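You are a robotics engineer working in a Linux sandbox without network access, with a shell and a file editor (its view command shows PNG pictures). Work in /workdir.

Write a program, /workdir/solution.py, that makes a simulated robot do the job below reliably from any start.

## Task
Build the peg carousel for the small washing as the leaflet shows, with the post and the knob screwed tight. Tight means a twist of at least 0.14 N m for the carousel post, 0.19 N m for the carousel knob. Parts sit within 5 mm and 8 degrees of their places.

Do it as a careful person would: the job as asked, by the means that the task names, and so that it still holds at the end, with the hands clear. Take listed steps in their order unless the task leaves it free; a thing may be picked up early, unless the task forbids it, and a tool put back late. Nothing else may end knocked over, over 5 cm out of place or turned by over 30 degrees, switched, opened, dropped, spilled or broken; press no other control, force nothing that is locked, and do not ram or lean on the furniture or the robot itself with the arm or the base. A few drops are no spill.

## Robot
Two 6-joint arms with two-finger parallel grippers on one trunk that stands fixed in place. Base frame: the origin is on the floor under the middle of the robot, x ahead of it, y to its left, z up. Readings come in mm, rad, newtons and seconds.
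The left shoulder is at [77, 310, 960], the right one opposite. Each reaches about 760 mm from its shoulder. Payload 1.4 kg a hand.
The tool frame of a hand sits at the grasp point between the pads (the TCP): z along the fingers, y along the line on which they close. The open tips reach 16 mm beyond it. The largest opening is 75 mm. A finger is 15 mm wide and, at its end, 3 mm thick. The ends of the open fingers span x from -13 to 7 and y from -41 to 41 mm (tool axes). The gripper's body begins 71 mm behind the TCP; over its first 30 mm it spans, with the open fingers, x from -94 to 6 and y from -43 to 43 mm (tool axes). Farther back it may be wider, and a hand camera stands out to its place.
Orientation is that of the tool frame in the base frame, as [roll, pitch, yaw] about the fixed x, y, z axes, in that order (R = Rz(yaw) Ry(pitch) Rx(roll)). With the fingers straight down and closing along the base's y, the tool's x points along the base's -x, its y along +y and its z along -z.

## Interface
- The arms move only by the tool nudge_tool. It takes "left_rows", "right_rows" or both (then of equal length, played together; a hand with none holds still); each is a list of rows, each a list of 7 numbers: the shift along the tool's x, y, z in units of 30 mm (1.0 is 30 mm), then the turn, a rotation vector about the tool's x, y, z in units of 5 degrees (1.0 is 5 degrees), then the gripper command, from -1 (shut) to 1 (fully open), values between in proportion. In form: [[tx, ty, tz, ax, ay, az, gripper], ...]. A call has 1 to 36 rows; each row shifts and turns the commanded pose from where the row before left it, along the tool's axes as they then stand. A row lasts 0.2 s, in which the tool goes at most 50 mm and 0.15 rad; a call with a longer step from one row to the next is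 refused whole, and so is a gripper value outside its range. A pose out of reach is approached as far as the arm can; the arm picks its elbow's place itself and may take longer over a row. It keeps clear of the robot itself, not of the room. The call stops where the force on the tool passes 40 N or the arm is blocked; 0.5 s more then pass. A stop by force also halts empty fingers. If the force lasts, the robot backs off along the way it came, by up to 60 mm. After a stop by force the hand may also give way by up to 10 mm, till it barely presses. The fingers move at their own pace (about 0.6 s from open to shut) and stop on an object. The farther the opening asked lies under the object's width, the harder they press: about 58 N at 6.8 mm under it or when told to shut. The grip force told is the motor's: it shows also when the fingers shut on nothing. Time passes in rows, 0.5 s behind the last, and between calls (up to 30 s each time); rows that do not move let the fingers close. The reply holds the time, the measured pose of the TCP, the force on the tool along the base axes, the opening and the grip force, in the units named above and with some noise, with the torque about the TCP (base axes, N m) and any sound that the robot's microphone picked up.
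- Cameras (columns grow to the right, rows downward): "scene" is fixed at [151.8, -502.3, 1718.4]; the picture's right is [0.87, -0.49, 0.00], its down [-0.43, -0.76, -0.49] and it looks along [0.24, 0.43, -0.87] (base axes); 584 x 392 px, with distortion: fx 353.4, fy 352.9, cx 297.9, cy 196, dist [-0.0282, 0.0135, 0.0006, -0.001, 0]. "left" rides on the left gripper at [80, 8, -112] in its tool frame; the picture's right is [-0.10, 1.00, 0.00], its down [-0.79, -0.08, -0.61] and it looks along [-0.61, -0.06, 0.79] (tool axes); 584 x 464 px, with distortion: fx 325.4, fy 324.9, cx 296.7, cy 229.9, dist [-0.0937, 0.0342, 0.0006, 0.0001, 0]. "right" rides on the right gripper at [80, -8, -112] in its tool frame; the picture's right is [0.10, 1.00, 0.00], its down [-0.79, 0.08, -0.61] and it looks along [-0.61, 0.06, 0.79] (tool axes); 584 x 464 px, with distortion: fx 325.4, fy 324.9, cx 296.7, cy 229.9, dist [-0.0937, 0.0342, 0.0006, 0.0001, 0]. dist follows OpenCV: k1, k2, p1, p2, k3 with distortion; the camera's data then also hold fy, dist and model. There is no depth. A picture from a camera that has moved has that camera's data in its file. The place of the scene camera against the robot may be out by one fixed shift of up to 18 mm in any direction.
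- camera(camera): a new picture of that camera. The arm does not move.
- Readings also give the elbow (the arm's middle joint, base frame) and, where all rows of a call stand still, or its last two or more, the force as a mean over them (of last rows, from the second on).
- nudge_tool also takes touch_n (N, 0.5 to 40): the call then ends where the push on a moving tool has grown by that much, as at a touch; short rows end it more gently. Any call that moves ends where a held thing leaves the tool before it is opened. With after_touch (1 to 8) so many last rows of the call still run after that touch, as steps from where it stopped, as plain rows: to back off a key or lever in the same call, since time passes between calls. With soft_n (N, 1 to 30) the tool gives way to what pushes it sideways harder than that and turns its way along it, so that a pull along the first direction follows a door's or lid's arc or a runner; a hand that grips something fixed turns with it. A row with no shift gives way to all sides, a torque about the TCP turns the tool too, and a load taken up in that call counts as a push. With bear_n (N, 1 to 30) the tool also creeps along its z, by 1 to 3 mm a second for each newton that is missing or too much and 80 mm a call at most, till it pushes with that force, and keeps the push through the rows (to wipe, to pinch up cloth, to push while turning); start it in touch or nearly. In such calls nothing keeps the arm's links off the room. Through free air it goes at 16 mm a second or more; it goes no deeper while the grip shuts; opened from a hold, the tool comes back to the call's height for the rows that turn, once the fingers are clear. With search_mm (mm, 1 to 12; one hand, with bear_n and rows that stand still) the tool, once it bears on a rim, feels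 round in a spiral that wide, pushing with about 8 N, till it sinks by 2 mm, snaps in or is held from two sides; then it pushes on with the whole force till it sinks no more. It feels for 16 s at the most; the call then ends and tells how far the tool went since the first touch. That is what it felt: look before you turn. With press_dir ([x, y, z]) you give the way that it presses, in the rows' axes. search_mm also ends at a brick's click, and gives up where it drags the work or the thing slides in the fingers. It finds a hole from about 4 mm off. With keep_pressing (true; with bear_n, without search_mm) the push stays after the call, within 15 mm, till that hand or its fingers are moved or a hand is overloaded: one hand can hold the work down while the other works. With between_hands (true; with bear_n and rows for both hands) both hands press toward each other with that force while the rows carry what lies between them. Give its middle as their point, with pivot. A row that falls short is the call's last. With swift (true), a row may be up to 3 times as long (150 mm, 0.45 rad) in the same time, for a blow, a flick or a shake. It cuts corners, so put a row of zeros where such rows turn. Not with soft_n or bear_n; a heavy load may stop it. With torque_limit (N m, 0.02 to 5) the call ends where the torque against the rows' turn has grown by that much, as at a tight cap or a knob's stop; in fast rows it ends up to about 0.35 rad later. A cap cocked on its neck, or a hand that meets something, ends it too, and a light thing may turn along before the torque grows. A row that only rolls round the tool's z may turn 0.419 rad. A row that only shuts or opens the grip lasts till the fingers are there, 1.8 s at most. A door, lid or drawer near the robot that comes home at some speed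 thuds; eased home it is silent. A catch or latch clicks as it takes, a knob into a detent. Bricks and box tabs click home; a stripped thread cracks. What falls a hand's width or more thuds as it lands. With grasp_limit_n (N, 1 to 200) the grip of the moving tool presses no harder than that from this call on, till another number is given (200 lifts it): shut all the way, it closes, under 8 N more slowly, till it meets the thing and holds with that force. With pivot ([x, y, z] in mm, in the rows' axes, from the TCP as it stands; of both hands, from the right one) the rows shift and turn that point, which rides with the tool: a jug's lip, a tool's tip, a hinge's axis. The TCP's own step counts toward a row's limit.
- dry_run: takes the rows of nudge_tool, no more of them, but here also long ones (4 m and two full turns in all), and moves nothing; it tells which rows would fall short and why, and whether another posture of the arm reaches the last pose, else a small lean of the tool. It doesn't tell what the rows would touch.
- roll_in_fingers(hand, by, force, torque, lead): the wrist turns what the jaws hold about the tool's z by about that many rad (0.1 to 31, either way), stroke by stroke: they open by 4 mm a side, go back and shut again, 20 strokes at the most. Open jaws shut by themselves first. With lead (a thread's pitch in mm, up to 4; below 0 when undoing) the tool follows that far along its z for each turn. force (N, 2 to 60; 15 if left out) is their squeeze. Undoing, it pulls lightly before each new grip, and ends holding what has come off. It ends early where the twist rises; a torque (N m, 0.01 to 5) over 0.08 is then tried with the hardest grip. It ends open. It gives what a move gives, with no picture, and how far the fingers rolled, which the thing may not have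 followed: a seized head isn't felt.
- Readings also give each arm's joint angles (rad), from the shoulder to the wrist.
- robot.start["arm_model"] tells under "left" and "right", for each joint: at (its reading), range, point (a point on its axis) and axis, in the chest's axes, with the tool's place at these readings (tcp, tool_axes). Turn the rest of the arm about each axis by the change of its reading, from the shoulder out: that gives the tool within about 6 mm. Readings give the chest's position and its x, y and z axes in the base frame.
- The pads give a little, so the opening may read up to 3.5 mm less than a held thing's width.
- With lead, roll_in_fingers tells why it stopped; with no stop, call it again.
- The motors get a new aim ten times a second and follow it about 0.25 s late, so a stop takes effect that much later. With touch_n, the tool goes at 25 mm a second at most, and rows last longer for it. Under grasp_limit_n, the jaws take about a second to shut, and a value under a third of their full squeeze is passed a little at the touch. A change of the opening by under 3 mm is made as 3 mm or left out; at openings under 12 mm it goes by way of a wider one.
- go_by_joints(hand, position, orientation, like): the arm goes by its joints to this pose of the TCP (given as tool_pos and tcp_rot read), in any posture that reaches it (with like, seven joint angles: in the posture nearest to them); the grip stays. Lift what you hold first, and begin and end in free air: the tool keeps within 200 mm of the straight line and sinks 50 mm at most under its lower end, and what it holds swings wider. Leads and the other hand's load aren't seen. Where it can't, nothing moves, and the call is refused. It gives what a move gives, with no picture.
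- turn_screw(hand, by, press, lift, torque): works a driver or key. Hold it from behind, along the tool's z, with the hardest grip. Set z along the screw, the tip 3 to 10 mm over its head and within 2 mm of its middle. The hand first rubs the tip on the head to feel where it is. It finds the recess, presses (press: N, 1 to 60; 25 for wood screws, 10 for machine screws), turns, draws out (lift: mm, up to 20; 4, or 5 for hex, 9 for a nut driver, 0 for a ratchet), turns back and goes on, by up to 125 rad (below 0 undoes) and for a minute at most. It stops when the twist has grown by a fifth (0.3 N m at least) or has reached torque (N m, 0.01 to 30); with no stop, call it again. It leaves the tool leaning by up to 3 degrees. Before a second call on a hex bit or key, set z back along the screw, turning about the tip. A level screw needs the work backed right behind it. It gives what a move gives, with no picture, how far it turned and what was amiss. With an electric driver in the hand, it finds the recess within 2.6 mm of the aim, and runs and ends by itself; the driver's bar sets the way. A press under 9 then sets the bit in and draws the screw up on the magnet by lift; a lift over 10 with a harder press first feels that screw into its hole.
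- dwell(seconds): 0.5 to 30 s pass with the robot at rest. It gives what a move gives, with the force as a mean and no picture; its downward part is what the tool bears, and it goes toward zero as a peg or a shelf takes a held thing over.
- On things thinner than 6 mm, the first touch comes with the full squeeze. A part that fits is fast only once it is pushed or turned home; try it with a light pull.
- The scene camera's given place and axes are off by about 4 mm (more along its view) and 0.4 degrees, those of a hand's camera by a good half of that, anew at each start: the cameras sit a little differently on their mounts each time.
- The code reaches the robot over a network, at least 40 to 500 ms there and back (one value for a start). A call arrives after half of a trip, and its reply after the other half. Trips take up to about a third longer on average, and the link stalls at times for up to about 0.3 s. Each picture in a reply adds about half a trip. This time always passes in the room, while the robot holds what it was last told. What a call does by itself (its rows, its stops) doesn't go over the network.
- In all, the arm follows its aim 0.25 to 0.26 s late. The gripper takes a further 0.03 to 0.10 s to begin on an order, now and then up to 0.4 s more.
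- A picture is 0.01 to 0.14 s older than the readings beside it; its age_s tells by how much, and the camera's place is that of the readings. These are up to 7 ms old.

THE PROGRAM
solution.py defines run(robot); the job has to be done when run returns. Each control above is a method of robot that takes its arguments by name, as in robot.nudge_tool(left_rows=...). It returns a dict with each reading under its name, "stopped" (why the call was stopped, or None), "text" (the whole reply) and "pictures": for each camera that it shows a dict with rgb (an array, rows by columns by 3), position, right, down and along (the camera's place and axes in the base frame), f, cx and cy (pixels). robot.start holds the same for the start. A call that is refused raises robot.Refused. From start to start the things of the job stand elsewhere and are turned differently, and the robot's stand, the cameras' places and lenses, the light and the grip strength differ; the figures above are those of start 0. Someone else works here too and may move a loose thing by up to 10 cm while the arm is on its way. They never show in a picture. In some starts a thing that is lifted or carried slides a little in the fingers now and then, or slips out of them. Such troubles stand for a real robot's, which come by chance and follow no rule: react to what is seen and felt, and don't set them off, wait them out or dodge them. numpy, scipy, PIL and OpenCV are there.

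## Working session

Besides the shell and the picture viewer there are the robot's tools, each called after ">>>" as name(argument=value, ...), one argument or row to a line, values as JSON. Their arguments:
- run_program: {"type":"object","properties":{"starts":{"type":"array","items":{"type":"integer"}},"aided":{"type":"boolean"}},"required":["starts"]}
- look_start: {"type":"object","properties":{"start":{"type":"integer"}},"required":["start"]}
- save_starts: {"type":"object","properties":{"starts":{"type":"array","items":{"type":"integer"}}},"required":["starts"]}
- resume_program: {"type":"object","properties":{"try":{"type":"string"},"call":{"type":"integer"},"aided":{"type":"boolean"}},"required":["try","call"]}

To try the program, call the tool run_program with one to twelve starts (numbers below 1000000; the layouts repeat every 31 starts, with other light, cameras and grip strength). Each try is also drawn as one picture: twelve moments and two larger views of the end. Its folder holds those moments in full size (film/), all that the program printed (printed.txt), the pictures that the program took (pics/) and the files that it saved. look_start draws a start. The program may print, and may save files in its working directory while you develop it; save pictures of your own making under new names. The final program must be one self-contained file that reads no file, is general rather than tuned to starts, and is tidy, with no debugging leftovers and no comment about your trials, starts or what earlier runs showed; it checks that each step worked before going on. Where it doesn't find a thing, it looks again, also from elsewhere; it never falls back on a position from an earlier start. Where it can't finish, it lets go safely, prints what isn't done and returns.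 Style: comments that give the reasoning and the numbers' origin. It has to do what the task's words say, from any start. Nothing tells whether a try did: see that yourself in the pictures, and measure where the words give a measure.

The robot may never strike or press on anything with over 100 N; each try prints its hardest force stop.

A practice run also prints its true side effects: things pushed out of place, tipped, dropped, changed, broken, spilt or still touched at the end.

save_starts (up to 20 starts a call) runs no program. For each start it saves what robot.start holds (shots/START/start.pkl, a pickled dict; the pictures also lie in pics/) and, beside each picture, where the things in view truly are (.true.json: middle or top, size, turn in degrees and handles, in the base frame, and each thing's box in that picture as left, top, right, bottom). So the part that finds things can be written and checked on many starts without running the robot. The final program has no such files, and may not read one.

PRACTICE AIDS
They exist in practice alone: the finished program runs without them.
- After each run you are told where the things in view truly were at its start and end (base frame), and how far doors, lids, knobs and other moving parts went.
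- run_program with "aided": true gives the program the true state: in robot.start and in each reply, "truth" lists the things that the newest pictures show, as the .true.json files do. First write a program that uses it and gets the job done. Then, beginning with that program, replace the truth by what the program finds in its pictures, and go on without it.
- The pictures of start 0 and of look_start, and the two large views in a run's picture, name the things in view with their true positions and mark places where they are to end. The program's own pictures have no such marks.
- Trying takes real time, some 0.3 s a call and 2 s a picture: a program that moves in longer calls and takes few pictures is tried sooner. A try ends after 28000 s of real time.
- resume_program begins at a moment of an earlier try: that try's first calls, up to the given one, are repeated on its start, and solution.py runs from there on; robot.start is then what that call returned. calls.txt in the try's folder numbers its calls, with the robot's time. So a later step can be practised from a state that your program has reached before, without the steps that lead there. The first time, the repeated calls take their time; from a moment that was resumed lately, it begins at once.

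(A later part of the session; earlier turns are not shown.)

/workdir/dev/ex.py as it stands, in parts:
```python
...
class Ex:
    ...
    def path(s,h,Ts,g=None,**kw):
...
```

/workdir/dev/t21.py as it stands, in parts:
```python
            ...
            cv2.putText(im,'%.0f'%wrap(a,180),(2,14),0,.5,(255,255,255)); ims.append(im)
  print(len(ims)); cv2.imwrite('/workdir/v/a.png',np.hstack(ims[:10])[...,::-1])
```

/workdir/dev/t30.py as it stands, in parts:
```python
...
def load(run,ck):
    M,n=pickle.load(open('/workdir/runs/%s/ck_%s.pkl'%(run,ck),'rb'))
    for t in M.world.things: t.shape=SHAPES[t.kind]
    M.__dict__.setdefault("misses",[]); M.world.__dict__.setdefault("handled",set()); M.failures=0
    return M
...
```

View /workdir/runs/041_start326/film.png

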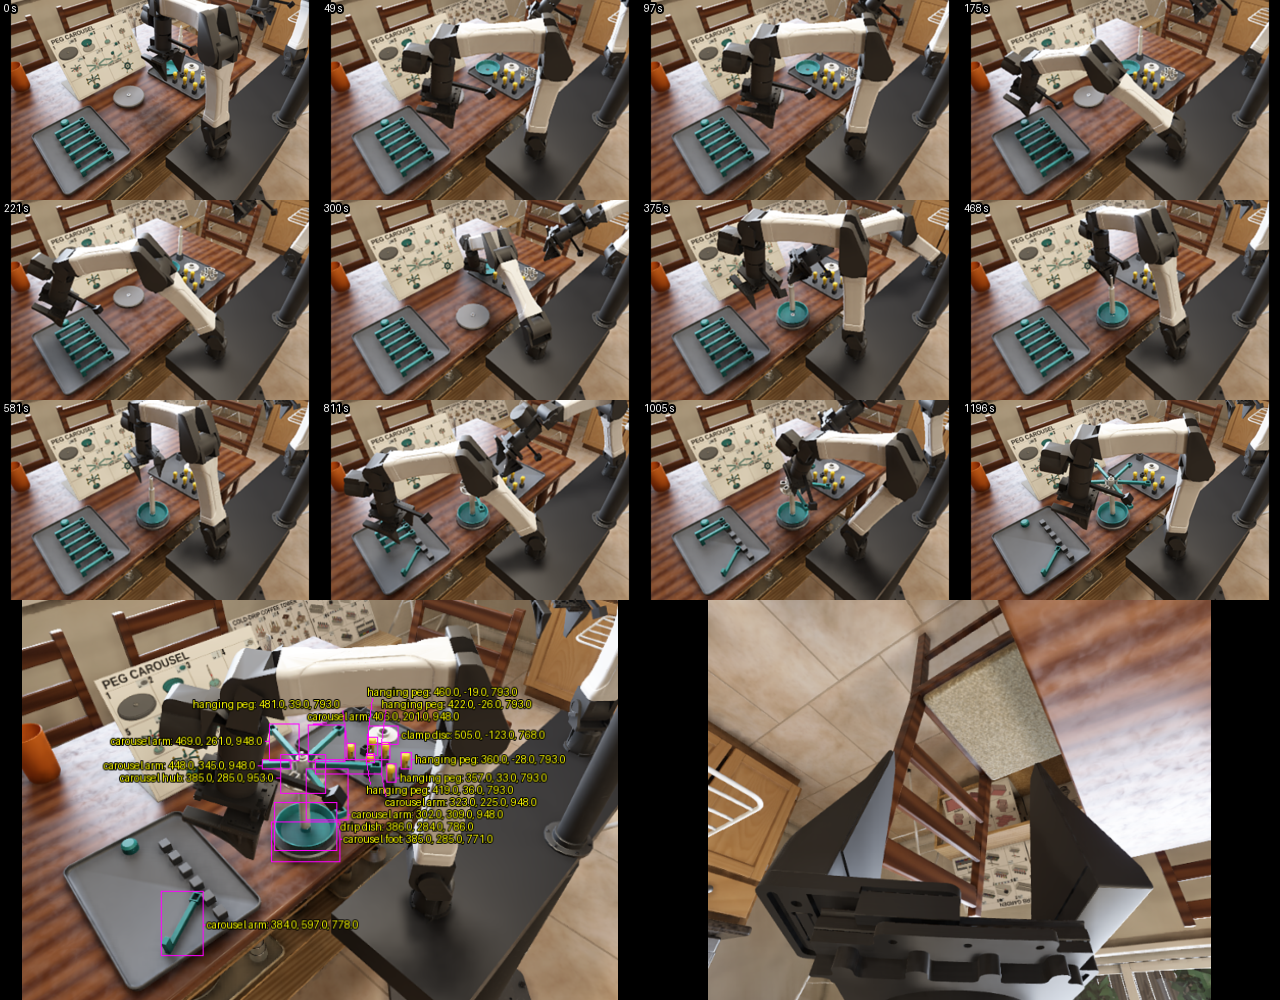

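```bash
cd /workdir/dev; cat src/e_finder.py; grep -n "^RESTS" -B6 -A16 src/b_shapes.py
```

```text
# ---------------------------------------------------------------------------- finding things

KIT = {"dish": 1, "arm": 6, "knob": 1, "peg": 6, "hub": 1, "disc": 1, "foot": 1, "post": 1}  # the surest to find first
# The ways a part rests on a flat floor, each with the yaws in which it looks different.
ROUND, HALVES = [0], (range(0, 180, 6), range(180, 360, 6))
RESTS = {kind: [(np.eye(4), ROUND)] for kind in ("dish", "knob", "disc", "foot")}
RESTS["hub"] = [(np.eye(4), range(0, 60, 6))]
# An arm lies with its eye on a rest, with its eye on the floor, or on either side.
RESTS["arm"] = list(itertools.product([np.eye(4), at(-48.5) @ turn(y=10.4) @ at(48.5)]
                                      + [at(z=6.8) @ turn(y=-1.8) @ turn(x=side) for side in (-90, 90)], HALVES))
RESTS["peg"] = [(np.eye(4), range(0, 180, 30))] + [
    (at(z=half) @ turn(y=90 - (10.5 - half) * 1.15) @ turn(z=roll), range(0, 360, 12)) for half, roll in ((6.5, 0), (4.9, 90))]
RESTS["post"] = [(np.eye(4), ROUND)] + [(at(z=11) @ turn(y=90), yaws) for yaws in HALVES]
# For each tray: the parts that stand on it in rows, their places, and where its single parts lie (from its middle).
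TRAYS = {"arm tray": ("arm", ARM_RESTS, {"knob": at(1, 135)}),
         "peg tray": ("peg", PEG_HOLDERS, {"dish": at(-40, 97), "hub": at(68, -99), "disc": at(68, 15.5)})}
YAW_SIGMA = {"arm": 5, "hub": 5, "peg": 20}  # the other parts are round


class Finder:
    """Searches one picture of a hand camera for the things that the world doesn't know."""
    CELL = 16  # px of the halved picture: so far a shape can be shifted and still look the same

    def __init__(self, world, picture, side, openings, least_share):
        self.world, self.picture, self.side, self.openings = world, picture, side, openings
        self.least_share = least_share  # of a thing has to show; where much is hidden, a wrong pose may fit as well
        self.small = picture.halved()
        self.hints = []  # places where something may be that has to be seen from nearer or from another side

    def known(self):
        return [t for t in self.world.things if t.kind in KIT and not t.doubted]

    def prepare(self, kind):
        """Maps of the kind's colour and of edges, kept to where the table isn't hidden by the hands or by known parts."""
        small = self.small
        small.pose = self.world.tool(self.side) @ self.world.mount(self.side)
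        height, width = small.rgb.shape[:2]
        points = small.on_level(np.stack(np.meshgrid(np.arange(width), np.arange(height)), -1), TRAY_Z)
        bodies = self.world.bodies(self.side, self.openings, [t for t in self.world.things if t not in self.known()])
        free = np.zeros((height, width), np.float32)
        free.flat[unhidden(apply(inv(small.pose), points), bodies)] = 1
        self.tints = np.pad(small.colour_map(SHAPES[kind].colour) * free, small.PAD)[None]
        self.edges = small.edge_maps() * np.pad(cv2.dilate(free, np.ones((3, 3))), small.PAD)

    def matches(self, kind, pixel, reach):
        """For each way to rest, the best (score, pixel, pose) of a part whose middle shows within reach of a pixel."""
        shape, small, found = SHAPES[kind], self.small, []

        def resting(u, yaw):
            spot = small.on_level(u, TRAY_Z + middle[2])[0]
            return at(*small.on_level(u, self.world.floor(spot, kind) + middle[2])[0], yaw) @ at(*-middle) @ rest

        # The post can't fall out of its deep holder, and lying it would match many a bright edge.
        for rest, yaws in RESTS[kind][:1 if kind == "post" and kind not in self.world.handled else None]:
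            middle, best = apply(rest, shape.middle), (0,)
            frame = inv(small.pose) @ resting(pixel, 0) @ inv(rest) @ at(*middle)
            for yaw in yaws:
                T = frame @ at(yaw=yaw) @ at(*-middle) @ rest
                u = small.pixels(apply(T, shape.core))
                share = small.shifted_mean(self.tints, np.zeros(len(u), int), u, reach)
                if share.max() > 0.45:
                    points, tangents = shape.own_edges(inv(T)[:3, 3], 100)
                    u, normals, _ = small.edge_pixels(apply(T, points), tangents @ T[:3, :3].T)
                    scores = small.shifted_mean(self.edges, small.bins(normals), u, reach) * share
                    shift = np.array(np.unravel_index(scores.argmax(), scores.shape))[::-1] - reach
                    best = max(best, (scores.max(), pixel + shift, yaw), key=lambda b: b[0])
            if best[0] > 0.2:
                found.append((*best[:2], resting(*best[1:])))
        return found

    def guesses(self, kind):
        """The matches of all cells that hold some of the kind's colour and are near enough to tell, the best first."""
        small, reach, found = self.small, self.CELL, []
        for y, x in itertools.product(*(range(reach, n + reach, 2 * reach) for n in small.rgb.shape[:2])):
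            around = self.tints[0, y + small.PAD - 2 * reach:, x + small.PAD - 2 * reach:][:4 * reach, :4 * reach]
            if np.linalg.norm(small.on_level((x, y), TRAY_Z)[0] - small.pose[:3, 3]) < 620 and around.sum() > 12:
                found += self.matches(kind, np.array([x, y]), reach)
        return sorted(found, key=lambda f: -f[0])

    def trial(self, kind, T):
        """Adds a thing at about T and fits it. Its direction from the camera is known better than its place."""
        world, middle = self.world, SHAPES[kind].middle
        A = adjoint(inv(T) @ at(*apply(T, middle)))
        lies = tilt_of(T) > 45
        noise = spread([100, 100, 1 if lies else 0.15], [2 * lies + 0.2] * 2 + [5 if lies else YAW_SIGMA.get(kind, 0.01)])
        thing = world.add(kind, T, A @ noise @ A.T)
        X, rates = world.in_camera(self.side, thing)
        rates = self.picture.pixel_rates(apply(X, middle)) @ X[:3, :3] @ np.c_[np.eye(3), -skew(middle)] @ rates
        world.update(lambda: (np.zeros(2), rates), np.eye(2) / 3 ** 2, np.zeros(2))  # to 3 px
        others = world.bodies(self.side, self.openings, [t for t in world.things if t is thing or t.doubted])
        if kind == "peg" and not lies and not world.one("peg tray"):
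            others.append((SLEEVE, X))
        return thing, world.fit(self.picture, self.side, thing, others)

    def merit(self, kind, T):
        """The quality of the fit near T, 0 if it's of another colour; and how much of it is in the open."""
        thing, fit = self.trial(kind, T)
        self.world.remove(thing)
        hands = self.world.bodies(self.side, self.openings, self.world.things)
        in_view = len(seen_edges(self.picture, thing.shape, fit.pose(), hands)[0]) / max(fit.count, 1)
        return fit.quality * (fit.colour > 0.5 and fit.share() > 0.35), fit.share() * in_view

    def find(self, kind):
        """Adds new things of a kind one by one, as each makes the camera's pose surer for the next."""
        world, core, done = self.world, SHAPES[kind].core, []

        def taken(T):
            return any(np.mean(t.shape.distance(apply(inv(world.place(t)) @ T, core)) < 3) > 0.25 for t in self.known())

        if len(world.all(kind, doubted=False)) == KIT[kind]:
            return
        self.prepare(kind)
        for _, pixel, _ in self.guesses(kind):
            if len(world.all(kind, doubted=False)) == KIT[kind] or len(done) > KIT[kind] + 5:
                return
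            if any(np.linalg.norm(pixel - u) < 5 for u in done):
                continue
            tried = [(*self.merit(kind, T), T) for _, _, T in self.matches(kind, pixel, 5) if not taken(T)]
            if not tried:
                continue
            done.append(pixel)
            note("find", kind, pixel, " ".join("%.2f/%.1f/%.0f" % (m, s, tilt_of(T)) for m, s, T in tried))
            merit, share, T = max(tried, key=lambda t: t[0] - 0.03 * (tilt_of(t[2]) > 5))  # most parts stand upright
            middle = apply(T, SHAPES[kind].middle)
            farthest = 560 if kind in UNMISTAKABLE else 460 if self.known() else 330  # the first find sets the camera's tilt
            sure = merit > 0.66 and np.linalg.norm(middle - self.small.pose[:3, 3]) < farthest
            if kind == "arm":  # its long bar matches in any pose, so the best one has to stand out
                rival = max((m for m, _, other in tried if np.linalg.norm(rotvec(T[:3, :3].T @ other[:3, :3])) > 0.5), default=0)
                sure = sure and merit > max(0.77, rival + 0.06)
            if not sure or share < self.least_share:
                self.hints += [middle] if merit > 0.5 else []
            else:
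                thing, fit = self.trial(kind, T)
                world.accept(fit)
                if len(world.all(kind)) > KIT[kind]:
                    world.remove(min(world.all(kind, doubted=True), key=lambda t: apart(t.T, thing.T)))
                self.prepare(kind)

    def find_tray(self, name):
        """Finds a tray by its rows of parts. Several poses may suit these; the single parts tell which, or else its edges."""
        world, (kind, places, singles) = self.world, TRAYS[name]
        standing = [t for t in world.all(kind) if tilt_of(t.T) < 5]
        if world.one(name) or len(standing) < 4:
            return
        real, nominal = np.array([t.T[:2, 3] for t in standing]), np.array([T[:2, 3] for T in places])
        poses = {}
        for yaw, spot, place in itertools.product(range(0, 360, 4), real, nominal):
            gaps = cdist(real - spot, (nominal - place) @ at(yaw=yaw)[:2, :2].T)
            pairs = np.argwhere(gaps < 12)
            if len(pairs) >= 4:
                a, b = real[pairs[:, 0]] @ [1, 1j], nominal[pairs[:, 1]] @ [1, 1j]
                turning = np.exp(1j * np.angle(np.vdot(b - b.mean(), a - a.mean())))
                middle = a.mean() - turning * b.mean()
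                T = at(middle.real, middle.imag, TRAY_Z, np.angle(turning) / DEG)
                poses[pairs.tobytes()] = T, len(pairs)
        best = (0,)
        most = max((count for _, count in poses.values()), default=0)
        for T, count in (p for p in poses.values() if p[1] == most):
            on_it = sum(apart(t.T, T @ singles[t.kind]) < 22 for t in self.known() if t.kind in singles)
            aligned = kind == "peg" or sum(abs(wrap(yaw_of(t.T) - yaw_of(T))) < 20 for t in standing) >= 4
            if aligned and (on_it or self.least_share < 0.7):
                tray = self.add_tray(name, T, standing[0])
                fit = world.fit(self.picture, self.side, tray, world.bodies(self.side, self.openings, [tray]))
                world.remove(tray)
                note("tray", name, T[:2, 3], yaw_of(T), count, on_it, fit.quality)
                best = max(best, (fit.quality + on_it, fit.quality, T), key=lambda b: b[0])
        if best[0] and best[1] > 0.3:
            tray = self.add_tray(name, best[2], standing[0])
            self.holster()
            world.see(self.picture, self.side, self.openings, [tray])

    def holster(self):
        """A peg that stands at a holder is in it, which tells its turn."""
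        world, tray = self.world, self.world.one("peg tray")
        for peg, place in itertools.product(world.all("peg", turn_known=False) if tray else (), PEG_HOLDERS):
            if not peg.lies() and apart(peg.T, tray.T @ place) < 8:
                world.seat(peg, tray, place, spread([0.6, 0.6, 0.1], [1.5, 1.5, 3]))
                peg.turn_known = True

    def add_tray(self, name, T, beside):
        tray = self.world.add(name, T, np.zeros((6, 6)))
        self.world.seat(tray, beside, inv(beside.T) @ T, np.zeros((6, 6)))
        rates = np.diag([1.0, 1, 0, 0, 0, 0]) @ self.world.place_rates(tray)  # it shares the part's level error only
        self.world.redefine(tray, T, rates, spread([2.5, 2.5, 0.1], [0.05, 0.05, 1.5]))
        return tray

    def find_post(self):
        """The post is too plain for the search in cells, so it counts as in its holder till a picture denies it."""
        tray = self.world.one("peg tray")
        if tray and not self.world.one("post"):
            post = self.world.add("post", tray.T @ POST_HOLDER, np.zeros((6, 6)))
            self.world.seat(post, tray, POST_HOLDER, spread([1, 1, 0.1], [1.2, 1.2, 0.01]))
            self.world.see(self.picture, self.side, self.openings, [post])
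            post.unseen = not post.sight

    def find_all(self):
        for kind in KIT:
            if kind == "post":
                for name in TRAYS:
                    self.find_tray(name)
                self.find_post()
            if kind != "post" or self.world.one("post"):
                self.find(kind)
        self.holster()
```

```bash
cd /workdir/dev; cat > sheet2.py <<'E'
"""sheet2.py RUN cols scale t0 t1 [step]: the pictures a tidy run took between these robot times"""
import sys,re,glob,cv2,numpy as np,os
run,cols,sc,t0,t1=sys.argv[1],int(sys.argv[2]),float(sys.argv[3]),float(sys.argv[4]),float(sys.argv[5]); step=int(sys.argv[6]) if len(sys.argv)>6 else 1
d='/workdir/runs/'+run; calls=[l.split() for l in open(d+'/calls.txt') if l[0].isdigit()]
cams=[(int(c[0]),float(c[1])) for c in calls if c[3]=='camera']
fs=sorted([f for f in glob.glob(d+'/pics/*.png') if not os.path.basename(f).startswith('000')],key=lambda f:int(os.path.basename(f).split('_')[0]))
print(len(cams),len(fs)); ims=[]
for (n,t),f in [x for x in zip(cams,fs) if t0<=x[0][1]<=t1][::step]:
    im=cv2.resize(cv2.imread(f),None,fx=sc,fy=sc,interpolation=cv2.INTER_AREA); cv2.putText(im,'%s c%d %.0fs'%(os.path.basename(f)[:5],n,t),(3,14),0,.45,(0,255,255),1); ims.append(im)
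ims+=[np.zeros_like(ims[0])]*(-len(ims)%cols); cv2.imwrite('/workdir/v/a.png',np.vstack([np.hstack(ims[i:i+cols]) for i in range(0,len(ims),cols)])); print(len(ims))
E
python3 sheet2.py 041_start326 6 0.4 640 900 2
```

```text
200 200
30
```

View /workdir/v/a.png

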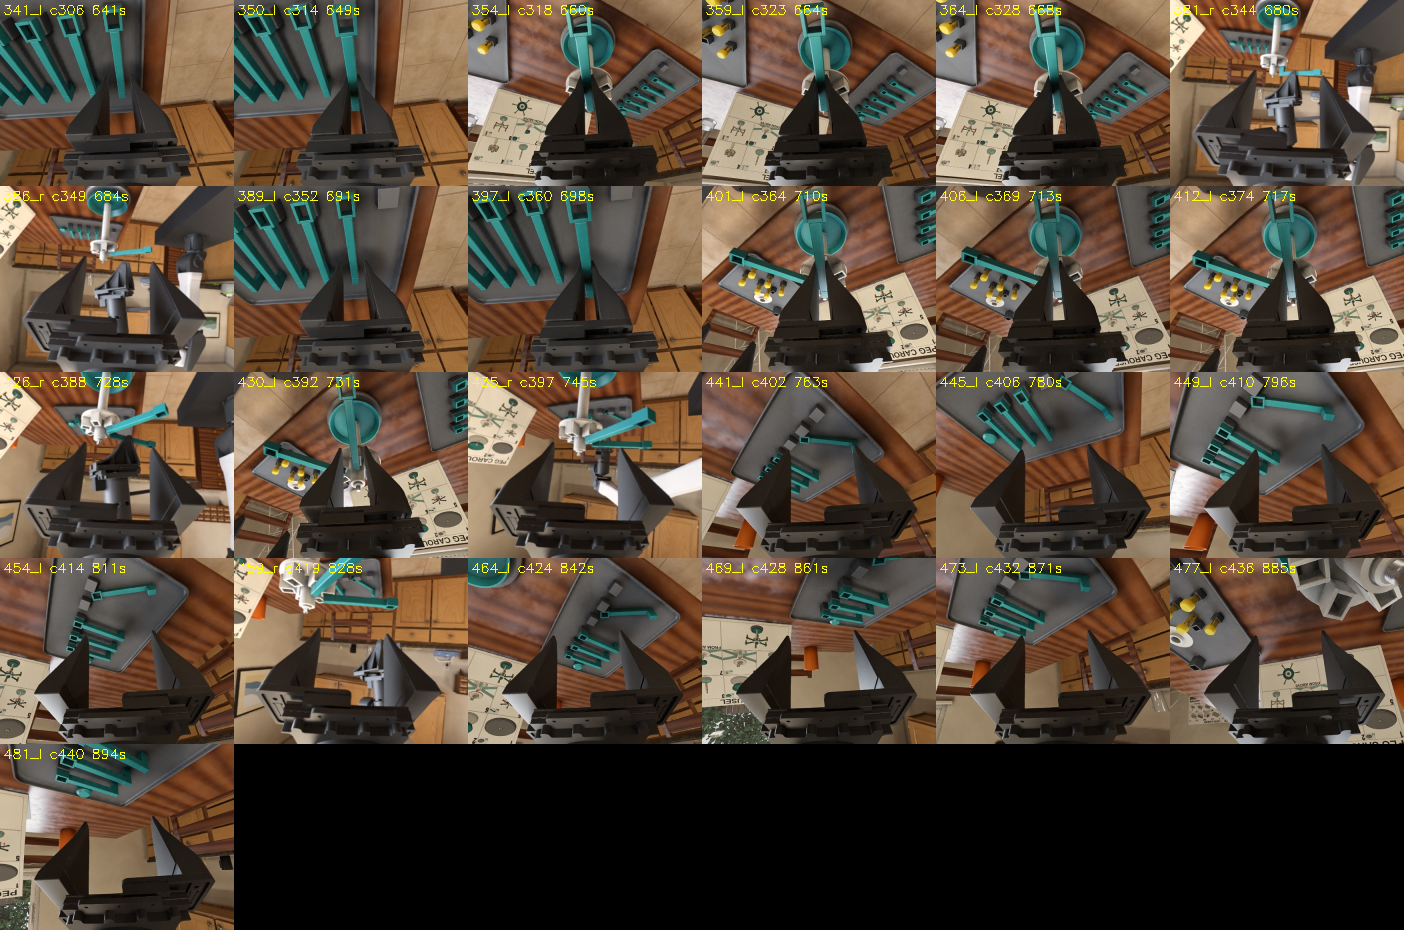

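```bash
cd /workdir/dev; cat src/d_world.py
```

```text
# -------------------------------------------------------------------------------- the filter

UNMISTAKABLE = ("foot", "dish", "hub", "disc")  # large, and there is only one of each
# How far (mm, degrees) each fitted part strays from its seat: a quarter of the most that the play of its fit allows.
LOOSENESS = {"dish": (0.4, 0.1), "post": (0.2, 0.08), "hub": (0.25, 0.5), "arm": (0.3, 1.4), "disc": (0.3, 0.5),
             "knob": (0.3, 0.2), "peg": (0.35, 1.2)}
TENON = at(TENON_X, 0, 11)  # about this point an arm rocks in its socket
PEG_TURNS = np.arange(-90, 90, 15)
# A way in which things may have moved as one: by a motion with some noise, both in a frame.
Freedom = collections.namedtuple("Freedom", "things noise frame motion", defaults=[np.eye(4)] * 2)


class Thing:
    """A part or a tray. T is its pose in the base frame, or in the tool frame of the hand that holds it."""

    def __init__(self, kind, T, index):
        self.kind, self.shape, self.T, self.index = kind, SHAPES[kind], T, index
        self.holder = None
        self.fitted = False  # it is on the carousel,
        self.parent, self.seat = None, None  # at this seat in that part's frame
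        self.doubted = False  # it is no longer where T says; it stays an obstacle there till it is found again
        self.sight = None  # what the newest picture showed of it: True, False (it isn't there) or None
        self.unseen = False  # it should be where T says, but no picture has shown it there
        self.turn_known = kind != "peg"  # from afar a peg looks round

    def lies(self):
        return tilt_of(self.T) > 45


class World:
    """An error-state Kalman filter over the poses of all things and the errors of both arms.

    An arm's errors are: an offset of each joint, a shift of its base, the sag of each joint under the
    arm's weight, the seat of its camera, some play in each joint that fades as the arm moves on, and
    the noise of the newest reading.
    """
    OFFSET, SHIFT, SAG, SEAT, PLAY, NOISE = (slice(*s) for s in itertools.pairwise((0, 6, 9, 15, 21, 27, 33)))
    PLAY_SIGMA = np.array([0.1, 0.1, 0.12, 0.15, 0.2, 0.25]) * DEG
    NOISE_SIGMA = np.r_[[0.17] * 3, [0.04 * DEG] * 3]
    # The task gives 2 to 6 degrees at the hand (mostly from the wrist), and 2 mm and 0.25 degrees for a camera.
    PRIOR = np.r_[np.array([0.7, 1, 1.3, 3, 2.5, 2.5]) * DEG, [9] * 3, 1e-5, 0.003, 0.003, 0.01, 0.01, 0.01,
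                  [2.2] * 3, [0.25 * DEG] * 3, PLAY_SIGMA, NOISE_SIGMA]

    def __init__(self, joints):
        self.joints, self.anchors = dict(joints), dict(joints)  # the newest readings, and those that the play holds for
        self.index = {side: np.arange(33) + 33 * k for k, side in enumerate(BASES)}
        self.errors = {side: np.zeros(33) for side in BASES}
        self.cov = np.diag(np.tile(self.PRIOR, 2) ** 2)
        self.things, self.handled = [], set()  # and the kinds that a hand has held
        self.charted = TABLE_Z + 225  # below this height there may be things not yet found; the post is the tallest

    # The arms

    def fading(self, side, q):
        return np.exp(-np.abs(q - self.anchors[side]).sum() / 0.8)

    def bent(self, side, q, torques):
        e = self.errors[side]
        return e[self.OFFSET] + e[self.SAG] * torques + e[self.PLAY] * self.fading(side, q)

    def true_chain(self, side, q):
        """chain() as the arm truly stands when its joints read q."""
        T, points, axes = chain(side, q + self.bent(side, q, weight_torques(*chain(side, q))))
        shift = self.errors[side][self.SHIFT]
        return moved(T, shift), points + shift, axes

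    def tool(self, side):
        return self.true_chain(side, self.joints[side])[0] @ from_step(self.errors[side][self.NOISE])

    def joints_for(self, side, T):
        """What the joints have to read for the tool to be truly at T."""
        true = joints_for(side, moved(T, -self.errors[side][self.SHIFT]))
        torques = weight_torques(*chain(side, true))
        return true - self.bent(side, true - self.bent(side, true, torques), torques)

    def rough_joints(self, side, T):
        e = self.errors[side]
        return joints_for(side, at(*-e[self.SHIFT]) @ T) - e[self.OFFSET]

    def joint_room(self, side, q):
        """The commands end at the joints' read range, and the stops are where the joints truly are."""
        return np.minimum(joint_room(q), joint_room(q + self.errors[side][self.OFFSET] * [0, 0, 0, 1, 1, 1]))

    def forget(self, side, part, keep, sigma):
        index = self.index[side][part]
        self.errors[side][part] *= keep
        self.cov[index] *= keep
        self.cov[:, index] *= keep
        self.cov[index, index] += (1 - keep ** 2) * sigma ** 2

    def follow(self, side, q):
        """Takes a new reading of the joints."""
        self.forget(side, self.NOISE, 0, self.NOISE_SIGMA)
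        self.joints[side] = q

    def anchor(self, side):
        """Lets the play fade by the net way since it was last needed, so that a run-up there and back loses none."""
        if self.anchors[side] is not self.joints[side]:
            self.forget(side, self.PLAY, self.fading(side, self.joints[side]), self.PLAY_SIGMA)
            self.anchors[side] = self.joints[side]

    def tool_rates(self, side):
        """The step of the tool, in its own axes, for a change of the state."""
        self.anchor(side)
        q = self.joints[side]
        T, points, axes = self.true_chain(side, q)
        back = T[:3, :3].T
        J = np.r_[back @ np.cross(axes, T[:3, 3] - points).T, back @ axes.T]
        rates = np.zeros((6, len(self.cov)))
        rates[:, self.index[side]] = np.c_[J, np.r_[back, np.zeros((3, 3))], J * weight_torques(*chain(side, q)),
                                           np.zeros((6, 6)), J, np.eye(6)]
        return rates

    def mount(self, side):
        return MOUNTS[side] @ from_step(self.errors[side][self.SEAT])

    # The things

    def all(self, kind, **state):
        return [t for t in self.things if t.kind == kind and all(getattr(t, k) == v for k, v in state.items())]

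    def one(self, kind):
        return next(iter(self.all(kind)), None)

    def place(self, thing):
        return self.tool(thing.holder) @ thing.T if thing.holder else thing.T

    def unit(self, index):
        return np.eye(len(self.cov))[index]

    def place_rates(self, thing):
        rates = self.unit(thing.index)
        return rates + adjoint(inv(thing.T)) @ self.tool_rates(thing.holder) if thing.holder else rates

    def redefine(self, thing, T, rates, noise, holder=None):
        """Gives a thing a new pose whose error is rates times the state's error, plus noise."""
        row = rates @ self.cov
        own = row @ rates.T + noise
        self.cov[thing.index], self.cov[:, thing.index] = row, row.T
        self.cov[np.ix_(thing.index, thing.index)] = own
        thing.T, thing.holder = T, holder

    def add(self, kind, T, noise):
        thing = Thing(kind, T, np.arange(6) + len(self.cov))
        self.cov = np.pad(self.cov, (0, 6))
        self.things.append(thing)
        self.reset(thing, T, noise)
        return thing

    def remove(self, thing):
        self.cov = np.delete(np.delete(self.cov, thing.index, 0), thing.index, 1)
        self.things.remove(thing)
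        for other in self.things:
            other.index = other.index - 6 * (other.index[0] > thing.index[0])

    def floor(self, point, kind=None):
        """The height on which a part at that point would rest. Till the trays are found, all but the foot is on one."""
        trays = self.all("arm tray") + self.all("peg tray")
        over = any((np.abs(apply(inv(tray.T), point)[:2]) < (130, 165)).all() for tray in trays)
        return TRAY_Z if over or len(trays) < 2 and kind != "foot" else TABLE_Z

    def reset(self, thing, T, noise):
        self.redefine(thing, T, np.zeros((6, len(self.cov))), noise)

    def seat(self, thing, parent, T, noise):
        """The thing now lies at T in its parent's frame."""
        self.redefine(thing, parent.T @ T, adjoint(inv(T)) @ self.unit(parent.index), noise)

    def take(self, thing, side, noise):
        T = inv(self.tool(side)) @ self.place(thing)
        self.handled.add(thing.kind)
        self.redefine(thing, T, self.place_rates(thing) - adjoint(inv(T)) @ self.tool_rates(side), noise, side)

    def leave(self, thing, noise):
        self.redefine(thing, self.place(thing), self.place_rates(thing), noise)

    def loosen(self, things, noise, frame=None, motion=np.eye(4)):
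        """The things have moved as one body, by a motion with that noise, both in the given frame."""
        frame = things[0].T if frame is None else frame
        rates = np.zeros((len(self.cov), 6))
        for thing in things:
            T = frame @ motion @ inv(frame) @ thing.T
            thing.T = pose(rot(rotvec(T[:3, :3])), T[:3, 3])  # the detour keeps rounding errors from growing
            rates[thing.index] = adjoint(inv(thing.T) @ frame)
        self.cov += rates @ noise @ rates.T

    def update(self, model, info, pull, rounds=1):
        """Takes in a measurement by its normal equations; model tells what it should read and its rates.

        A first view may tilt the camera by 5 degrees, too much for one linear step, so there may be more rounds.
        """
        change = np.zeros(len(self.cov))
        for left in range(rounds, 0, -1):
            reading, rates = model()
            across = self.cov @ rates.T
            gain = across @ np.linalg.inv(np.eye(len(info)) + info @ rates @ across)
            step = gain @ (pull - info @ (reading - rates @ change)) - change
            if left == 1:
                self.cov -= gain @ info @ across.T
            for side in BASES:
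                self.errors[side] += step[self.index[side]]
            axes = np.eye(len(self.cov))  # a thing's error is kept in its own axes, and these turn with it
            for thing in self.things:
                motion = from_step(step[thing.index])
                thing.T = thing.T @ motion
                axes[np.ix_(thing.index, thing.index)] = np.kron(np.eye(2), motion[:3, :3].T)
            change, self.cov = axes @ (change + step), axes @ (self.cov + self.cov.T) @ axes.T / 2

    # Pictures

    def in_camera(self, side, thing):
        """A thing's pose in a hand camera's frame and its rates; the tool frame itself for no thing."""
        mount = self.mount(side)
        if thing is None:
            T, rates = inv(mount), np.zeros((6, len(self.cov)))
        elif thing.holder == side:
            T, rates = inv(mount) @ thing.T, self.unit(thing.index)
        else:
            T = inv(self.tool(side) @ mount) @ self.place(thing)
            rates = self.place_rates(thing) - adjoint(inv(mount @ T)) @ self.tool_rates(side)
        return T, rates - adjoint(inv(T)) @ self.unit(self.index[side][self.SEAT])

    def bodies(self, side, openings, but=()):
        """All that may hide something from a hand's camera, with the poses in that camera's frame."""
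        back = inv(self.tool(side) @ self.mount(side))
        return ([(cached(hand_outline, round(openings[s])), back @ self.tool(s)) for s in BASES]
                + [(t.shape, back @ self.place(t)) for t in self.things if t not in but and t.kind != "leaflet"])

    def fit(self, picture, side, thing, others, shape=None):
        T, rates = self.in_camera(side, thing)
        fit = Fit(picture, shape or thing.shape, T, rates @ self.cov @ rates.T, others)
        fit.side, fit.thing = side, thing
        return fit

    def see(self, picture, side, openings, focus=(), most=8):
        """Fits the things in focus, those held and so many of the largest that a hand camera's picture shows."""
        for thing in self.things:
            thing.sight = None
            if thing.holder:
                self.loosen([thing], spread(0.08, 0.08), np.eye(4))
        if openings[side] > 40:
            fit = self.fit(picture, side, None, [], shape=finger_edges(openings[side]))
            if fit.quality > 0.55:
                self.accept(fit)
        sizes = {}
        for thing in self.things:
            T = self.in_camera(side, thing)[0]
            points = seen_edges(picture, thing.shape, T, self.bodies(side, openings, [thing]))[0]
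            if len(points) >= 12 and np.linalg.norm(T[:3, 3]) < (600 if thing.kind in UNMISTAKABLE else 470):
                sizes[thing] = np.sum(thing.shape.spacing / apply(T, points)[:, 2]) * (thing.kind != "leaflet")
        order = sorted(filter(sizes.get, sizes), key=sizes.get, reverse=True)
        order = order[:most] + [t for t in order[most:] if t in focus or t.holder]
        # Each fit narrows the search for the next, so those that might take a neighbour for themselves come last.
        for thing in sorted(order, key=lambda t: t.kind not in UNMISTAKABLE):
            others = self.bodies(side, openings, [thing])
            if thing.kind == "post" and thing.holder == side:
                self.follow_slide(picture, thing, others)
            fit = self.fit(picture, side, thing, others)
            if fit.count >= 12 and not fit.good() and (thing in focus or thing.holder):
                fit = self.fit_wider(picture, side, thing, others) or fit
            if fit.count >= 12:
                thing.sight = fit.good(0.7 if thing.doubted else 0)
                if thing.sight:
                    self.accept(fit)
                    thing.unseen = False
                loose = not thing.holder and not thing.fitted and not (thing.kind == "foot" and self.carousel()[1:])
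                if thing.shape.colour and loose and fit.share() > 0.5:
                    thing.doubted = not thing.sight and (thing.doubted or fit.quality < 0.33 or fit.colour < 0.12)
        picture.pose = self.tool(side) @ self.mount(side)

    def follow_slide(self, picture, post, others):
        """The post's long edges match however far it has slid in the fingers; its shoulder adds 0.2 where it truly is."""
        T, rates = self.in_camera(post.holder, post)
        slides, cov = [at(z=-z) for z in range(0, 41, 5)], rates @ self.cov @ rates.T + spread([0, 0, 1.5], 0)
        merits = [Fit(picture, post.shape, T @ slide, cov, others).quality for slide in slides]
        note("slide", np.array(merits))
        if max(merits) > merits[0] + 0.09:
            self.loosen([post], spread([0.3, 0.3, 4], 0.3), post.T, slides[np.argmax(merits)])

    def carousel(self):
        return self.all("foot") + [t for t in self.things if t.fitted]

    def rotor(self):
        """The parts that turn on the post."""
        return [t for t in self.things if t.fitted and t.kind in ("hub", "arm", "peg")]

    def spun(self, thing, angle):
        """Where a thing would be with the hub turned by that angle."""
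        if angle and thing in self.rotor():
            hub = self.one("hub").T
            return hub @ at(yaw=angle) @ inv(hub) @ thing.T
        return self.place(thing)

    def freedoms(self, thing):
        """The ways in which a thing may have moved unseen, the likeliest first."""
        if thing.holder:  # it slides, or it swings between the pads
            return [Freedom([thing], spread(5, 4))] + [Freedom([thing], spread([3, 0.5, 3], [1, 4, 1]), motion=turn(y=s * angle))
                                                       for angle in range(12, 61, 12) for s in (-1, 1)]
        if thing not in self.carousel():
            noises = [spread([7, 7, 0], [0, 0, 7])] + [spread(4, 2)] * (thing.kind in KIT)  # a tray stays flat on the table
            return [Freedom([thing], noise, at(*thing.T[:3, 3])) for noise in noises]
        slid = [Freedom(self.carousel(), spread([mm, mm, 0], 0), self.one("foot").T) for mm in (7, 18)]
        if thing.kind == "post":  # its two long edges would match any others
            return []
        if thing not in self.rotor():
            return slid
        spun = Freedom(self.rotor(), spread(0, [0, 0, 12 if thing.kind == "hub" else 5]), self.one("hub").T)
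        if thing.kind == "hub":
            return [spun, *slid]
        if thing.kind == "arm":
            return [Freedom([thing, *self.all("peg", parent=thing)], spread(0.5, 3), thing.T @ TENON), spun]
        return [Freedom([thing], spread([1, 1, 5], 3), thing.T), spun]

    def fit_wider(self, picture, side, thing, others):
        """Looks for a thing as if it had moved in each of the ways that it can; None if it hasn't."""
        T, rates = self.in_camera(side, thing)
        for freedom in self.freedoms(thing):
            frame = inv(thing.T) @ freedom.frame
            A, change = adjoint(frame @ inv(freedom.motion)), frame @ freedom.motion @ inv(frame)
            fit = Fit(picture, thing.shape, T @ change, rates @ self.cov @ rates.T + A @ freedom.noise @ A.T, others)
            if fit.good(0.62 if np.allclose(change, np.eye(4)) else 0.7):
                self.loosen(*freedom)
                return self.fit(picture, side, thing, others)
        return None

    def turn_merits(self, picture, side, openings, peg, turned=0):
        """How well a picture suits a peg that is turned about its axis by each of PEG_TURNS less that angle."""
        T, others = self.in_camera(side, peg)[0], self.bodies(side, openings, [peg])
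        return np.array([Fit(picture, peg.shape, T @ at(yaw=angle - turned), spread([0.7, 0.7, 0.3], [0.3, 0.3, 5]), others).quality
                         for angle in PEG_TURNS])

    def twist(self, peg, angle):
        """A peg is turned about its axis by that much against what was thought."""
        T = at(yaw=angle)
        self.redefine(peg, peg.T @ T, adjoint(inv(T)) @ self.unit(peg.index), spread(0.3, [0.3, 0.3, 6]), peg.holder)
        peg.turn_known = True

    def sweep(self, picture, side, openings, things, motions):
        """Of these motions (base frame), the one after which most of the things' cores show their colour."""
        frames = inv(self.tool(side) @ self.mount(side)) @ np.array(motions)
        hands, hits, shown = self.bodies(side, openings, self.things), 0, 0
        for thing in things:
            X = np.concatenate([apply(T @ thing.T, thing.shape.core) for T in frames])
            u, tint, seen = picture.pixels(X), np.zeros(len(X)), np.zeros(len(X))
            index = np.flatnonzero(picture.shows(u) & (X[:, 2] > 20))
            index = index[unhidden(X[index], hands)]
            tint[index], seen[index] = picture.colour_map(thing.shape.colour)[tuple(u[index].round().astype(int).T[::-1])], 1
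            hits, shown = hits + tint.reshape(len(frames), -1).sum(1), shown + seen.reshape(len(frames), -1).sum(1)
        lengths = np.array([np.linalg.norm(apply(T, things[0].T[:3, 3]) - things[0].T[:3, 3]) for T in motions])
        return motions[np.argmax(hits / (shown + 8) - lengths / 4000)]  # of equal matches, the nearest

    def relocate(self, picture, side, openings):
        """Searches a picture for a carousel that was pushed by up to 11 cm or spun; tells whether it showed."""
        dish, arms = self.one("dish"), self.all("arm", fitted=True)

        def arms_show():
            sights = [arm.sight for arm in arms]
            return not arms or sights.count(True) > sights.count(False)

        self.see(picture, side, openings, [dish], 20)
        if not dish.sight:
            shifts = [at(x, y) for x in range(-110, 111, 5) for y in range(-110, 111, 5)]
            self.loosen(self.carousel(), 0 * np.eye(6), np.eye(4), self.sweep(picture, side, openings, [dish], shifts))
            self.shaken(8)
            self.see(picture, side, openings, [dish, *self.rotor()[:1]], 0)
        if dish.sight and not arms_show():
            hub = self.one("hub").T
            spins = [hub @ at(yaw=angle) @ inv(hub) for angle in range(-180, 180, 2)]
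            coloured = [t for t in self.rotor() if t.kind != "hub"]
            self.loosen(self.rotor(), 0 * np.eye(6), np.eye(4), self.sweep(picture, side, openings, coloured, spins))
            self.shaken(0, 2)
            self.see(picture, side, openings, [dish, *self.rotor()], 0)
        return dish.sight and arms_show()

    def fasten(self, thing, parent, seat):
        """A thing that was held now sits on the carousel. An arm hangs down as far as its tenon's play allows."""
        thing.T = parent.T @ seat @ (TENON @ turn(y=3.5) @ inv(TENON) if thing.kind == "arm" else np.eye(4))
        thing.parent, thing.seat, thing.fitted, thing.holder = parent, seat, True, None
        self.things.append(self.things.pop(self.things.index(thing)))  # so each part comes after its parent
        self.shaken(0.3, 2)

    def shaken(self, mm, degrees=0):
        """The carousel was touched: it may have slid that far, and its hub may have turned that much.

        Each part is seated anew, where it seemed to be within the play of its fit, so errors can't pile up.
        """
        self.loosen(self.carousel(), spread([mm, mm, 0], 0), self.one("foot").T)
        for thing, T in [(t, inv(t.parent.T) @ t.T) for t in self.carousel()[1:]]:
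            pivot, (shift, tilt) = TENON if thing.kind == "arm" else np.eye(4), LOOSENESS[thing.kind]
            noise = spread(shift, [tilt, tilt, tilt if thing.kind in YAW_SIGMA else 0.01])
            if thing.kind == "hub":
                thing.seat = at(*thing.seat[:3, 3], yaw_of(T))
                noise[5, 5] = (degrees * DEG) ** 2 + min(self.cov[thing.index[5], thing.index[5]], (2 * DEG) ** 2)
            most = 4 * np.sqrt(noise.diagonal())
            T = thing.seat @ pivot @ from_step(np.clip(to_step(inv(thing.seat @ pivot) @ T @ pivot), -most, most)) @ inv(pivot)
            self.seat(thing, thing.parent, T, adjoint(pivot) @ noise @ adjoint(pivot).T)

    def accept(self, fit):
        """Takes in a fit, but with no more weight than the shapes' accuracy of about 0.15 mm deserves.

        Beyond 230 mm the blur counts for more than that, and it makes all things of a picture err alike.
        """
        centre = fit.points.mean(0)
        size = 2 * np.sqrt(((fit.points - centre) ** 2).sum(1).mean())
        ray = centre - inv(fit.guess)[:3, 3]
        error = 0.15 * max(np.linalg.norm(ray) / 230, 1) ** 2 * (3 if fit.thing and not fit.thing.turn_known else 1)
        floor = spread(0.55 * error, error / size / DEG)
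        # The post's distance would rest on its width alone, which blur and shade change by some percent.
        floor[:3, :3] += np.outer(ray, ray) * (0.06 if fit.shape is SHAPES["post"] else error / size) ** 2
        A = adjoint(at(*centre))
        damping = np.linalg.inv(np.eye(6) + fit.info @ A @ floor @ A.T)

        def model():
            T, rates = self.in_camera(fit.side, fit.thing)
            change = inv(fit.guess) @ T
            return to_step(change), np.kron(np.eye(2), change[:3, :3]) @ rates

        self.update(model, damping @ fit.info, damping @ fit.pull, 3 if np.linalg.norm(fit.step[:3]) > 1 else 1)


CACHE = {}


def cached(function, *arguments):
    key = (function, arguments)
    if key not in CACHE:
        CACHE[key] = function(*arguments)
    return CACHE[key]
```

```bash
cd /workdir/dev; cat dl.py | head -50; python3 -c "
import json;print(json.load(open('/workdir/runs/041_start326/pics/441_left.json')))"; ls /workdir/runs/041_start326/pics | head -60 | tr '\n' ' '; sed -n 1,104p src/c_picture.py
```

```text
"""dev helpers: truth -> things, overlays"""
import pickle, json, time, sys
import numpy as np, cv2
import prog
from prog import *
from sheet import sheet
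np.set_printoptions(precision=2,suppress=True,linewidth=170)
KIND={'carousel foot':'foot','drip dish':'dish','carousel hub':'hub','carousel arm':'arm','hanging peg':'peg','clamp disc':'disc','carousel knob':'knob','carousel post':'post'}
def truth_poses(things):
    out=[]
    for t in things:
        k=KIND.get(t['name'])
        if k: out.append((k,at(t['centre'][0],t['centre'][1],t['foot_top_z'][0],t['yaw']),t))
    return out
def seed(world,things,sig=0.5):
    P=truth_poses(things); flat=lambda mm,d:spread([mm,mm,0.05],[0.03,0.03,d])
    for k,T,t in P:
        if k in ('knob','post'): continue
        if t['tilt']>45:
            T=at(*t['centre'],t['yaw'])@turn(x=90)@at(z=-17); world.add(k,T,spread(2,5))
        else: world.add(k,T,flat(sig,0.7))
    hub=world.one('hub').T; tray=world.add('peg tray',hub@at(-68,99),flat(1,0.7))
    post=world.add('post',tray.T@POST_HOLDER,spread([1.5,1.5,.1],[1,1,.01]))
    arms=[a for a in world.all('arm') if tilt_of(a.T)<5]; far=max(arms,key=lambda a:a.T[0,3])
    world.add('knob',far.T@at(-1.6,49.4),flat(2,.01))
    world.add('arm tray',far.T@inv(ARM_RESTS[-1]),flat(1.5,1))
def overlay(pic,bodies,k=2,hands=2,flip=True):
    im=cv2.resize(pic.rgb[...,::-1],None,fx=k,fy=k,interpolation=cv2.INTER_CUBIC)
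    for i,(s,T) in enumerate(bodies):
        if not len(s.points) and not len(s.cones): continue
        p,_=seen_edges(pic,s,T,bodies[:i]+bodies[i+1:] if len(s.corners) else [])
        if len(p):
            for u in (pic.pixels(apply(T,p))+.5)*k-.5: cv2.circle(im,(int(u[0]*16),int(u[1]*16)),10,(0,0,255),-1,cv2.LINE_AA,4)
    return im[::-1,::-1].copy() if flip else im
def read_pose(r,side): return pose(Rotation.from_euler('xyz',r[side+'_tcp_rot']).as_matrix(),r[side+'_tool_pos'])
def shot(s): return pickle.load(open(f'/workdir/shots/{s}/start.pkl','rb'))
def shot_truth(s): return json.load(open(f'/workdir/shots/{s}/pics/000_scene.true.json'))['things']

def loads(p):
    f=open(p,'rb'); out=[]
    while True:
        try: out.append(pickle.load(f))
        except Exception: return out[0] if len(out)==1 and isinstance(out[0],list) else out
{'position': [249.8, 494.6, 992.8], 'right': [-0.5537, 0.8326, 0.0148], 'down': [0.5373, 0.3436, 0.7703], 'along': [0.6362, 0.4344, -0.6376], 'f': 325.4, 'cx': 296.7, 'cy': 229.9, 'fy': 324.9, 'dist': [-0.0937, 0.0342, 0.0006, 0.0001, 0], 'model': 'radial', 'age_s': 0.095}
000_left.json 000_left.png 000_right.json 000_right.png 000_scene.json 000_scene.png 004_right.json 004_right.png 009_right.json 009_right.png 012_right.json 012_right.png 015_right.json 015_right.png 018_right.json 018_right.png 021_right.json 021_right.png 024_right.json 024_right.png 027_right.json 027_right.png 030_right.json 030_right.png 033_right.json 033_right.png 036_right.json 036_right.png 038_right.json 038_right.png 041_left.json 041_left.png 044_left.json 044_left.png 047_left.json 047_left.png 050_left.json 050_left.png 052_left.json 052_left.png 055_left.json 055_left.png 057_left.json 057_left.png 059_left.json 059_left.png 062_left.json 062_left.png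 064_left.json 064_left.png 066_left.json 066_left.png 069_left.json 069_left.png 071_left.json 071_left.png 073_left.json 073_left.png 076_right.json 076_right.png 

# ---------------------------------------------------------------------------------- pictures

class Picture:
    """A picture with its lens model and the measures of edges and colours that the fits need."""
    BINS, PAD = 12, 96

    def __init__(self, data):
        self.rgb = data["rgb"]
        self.focal, self.centre = np.array([data["f"], data["fy"]]), np.array([data["cx"], data["cy"]])
        self.dist = np.array(data["dist"], float)
        u, _, v = np.linalg.svd(np.array([data["right"], data["down"], data["along"]], float).T)
        self.given = pose(u @ v, data["position"])
        self.pose = self.given
        self.smooth = cv2.GaussianBlur(self.rgb.astype(np.float32), (0, 0), 0.6)
        self.maps = {}

    def halved(self):
        """The picture at half the size, in which a shape matches though it is some percent too large or small."""
        small = copy.copy(self)
        small.rgb = cv2.resize(self.rgb, None, fx=0.5, fy=0.5, interpolation=cv2.INTER_AREA)
        small.focal, small.centre, small.maps = self.focal / 2, (self.centre - 0.5) / 2, {}
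        small.smooth = small.rgb.astype(np.float32)
        return small

    def pixels(self, X):
        """Where points of the camera's frame show."""
        n = X[..., :2] / np.maximum(X[..., 2:], 1e-3)
        x, y = n[..., 0], n[..., 1]
        r = np.minimum(x * x + y * y, 3)
        k1, k2, p1, p2 = self.dist[:4]
        g = 1 + k1 * r + k2 * r * r
        return self.centre + self.focal * np.stack(
            [x * g + 2 * p1 * x * y + p2 * (r + 2 * x * x), y * g + p1 * (r + 2 * y * y) + 2 * p2 * x * y], -1)

    def project(self, points):
        return self.pixels(apply(inv(self.pose), points))

    def on_level(self, pixels, z):
        """Where the rays through these pixels meet the height z."""
        K = np.array([[self.focal[0], 0, self.centre[0]], [0, self.focal[1], self.centre[1]], [0, 0, 1]])
        n = cv2.undistortPoints(np.array(pixels, float).reshape(-1, 1, 2), K, self.dist).reshape(-1, 2)
        rays = np.c_[n, np.ones(len(n))] @ self.pose[:3, :3].T
        return self.pose[:3, 3] + rays * ((z - self.pose[2, 3]) / np.minimum(rays[:, 2], -1e-3))[:, None]

    def shows(self, u, margin=4):
        return ((u > margin) & (u < np.array(self.rgb.shape[1::-1]) - 1 - margin)).all(-1)

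    @staticmethod
    def sample(image, u):
        u = np.clip(u, -10, 2000).astype(np.float32)
        if u.ndim == 2:
            return Picture.sample(image, u[:, None])[:, 0]
        return cv2.remap(image, u[..., 0], u[..., 1], cv2.INTER_LINEAR, borderMode=cv2.BORDER_REPLICATE)

    def edge_pixels(self, X, tangents):
        """For edge points: the pixel, the normal there, and the pixels that 1 mm of the edge takes up."""
        u = self.pixels(X)
        t = (self.pixels(X + 0.1 * tangents) - u) * 10
        length = np.maximum(np.linalg.norm(t, axis=-1), 1e-9)
        return u, np.stack([-t[..., 1], t[..., 0]], -1) / length[..., None], length

    def pixel_rates(self, X):
        """How the pixels of points move for each mm along the camera's axes."""
        u = self.pixels(X)
        return np.stack([self.pixels(X + 0.01 * e) - u for e in np.eye(3)], -1) * 100

    def find_edges(self, u, normals, reach):
        """The offset along its normal of the likeliest edge near each pixel, and its contrast."""
        k = int(2 * reach) + 3
        d = np.arange(-k, k + 1) * 0.5
        grid, along = u[:, None] + d[None, :, None] * normals[:, None], normals[:, None, ::-1] * [1, -1]
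        colour = sum(self.sample(self.smooth, grid + s * along) for s in (-1, 0, 1)) / 3
        g, d = np.linalg.norm(colour[:, 2:] - colour[:, :-2], axis=2), d[1:-1]
        peak = (g[:, 1:-1] >= g[:, :-2]) & (g[:, 1:-1] > g[:, 2:])
        merit = peak * np.minimum(g[:, 1:-1], 25) * np.exp(-0.5 * (d[1:-1] / (0.6 * reach)) ** 2)
        i, j = np.arange(len(u)), merit.argmax(1) + 1
        a, b, c = g[i, j - 1], g[i, j], g[i, j + 1]
        return d[j] + 0.25 * np.clip((a - c) / np.minimum(a - 2 * b + c, -1e-6), -1, 1), b * (merit.max(1) > 0)

    def edge_maps(self):
        """For each of 12 directions, how much each pixel (padded) looks like an edge with that normal."""
        if "edges" not in self.maps:
            image = cv2.GaussianBlur(self.smooth, (0, 0), 0.9)
            gx, gy = cv2.Sobel(image, -1, 1, 0) / 8, cv2.Sobel(image, -1, 0, 1) / 8
            xx, yy, xy = (gx * gx).sum(2), (gy * gy).sum(2), (gx * gy).sum(2)
            g, angle = np.sqrt(xx + yy), 0.5 * np.arctan2(2 * xy, xx - yy)
            maps = [g / (g + 6) * np.square(np.square(np.square(np.cos(angle - np.float32(np.pi * k / self.BINS)))))
                    for k in range(self.BINS)]
            self.maps["edges"] = np.stack([np.pad(m, self.PAD) for m in maps])
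        return self.maps["edges"]

    def bins(self, normals):
        return np.round(np.arctan2(normals[..., 1], normals[..., 0]) / np.pi * self.BINS).astype(int) % self.BINS

    def shifted_mean(self, maps, layers, u, reach):
        """The mean of padded maps at the pixels u, for each shift of up to reach pixels."""
        total = np.zeros((2 * reach + 1,) * 2, np.float32)
        near = self.shows(u, reach + 1 - self.PAD)
        for k, (x, y) in zip(layers[near], np.round(u[near]).astype(int) + self.PAD):
            total += maps[k, y - reach:y + reach + 1, x - reach:x + reach + 1]
        return total / len(u)
```

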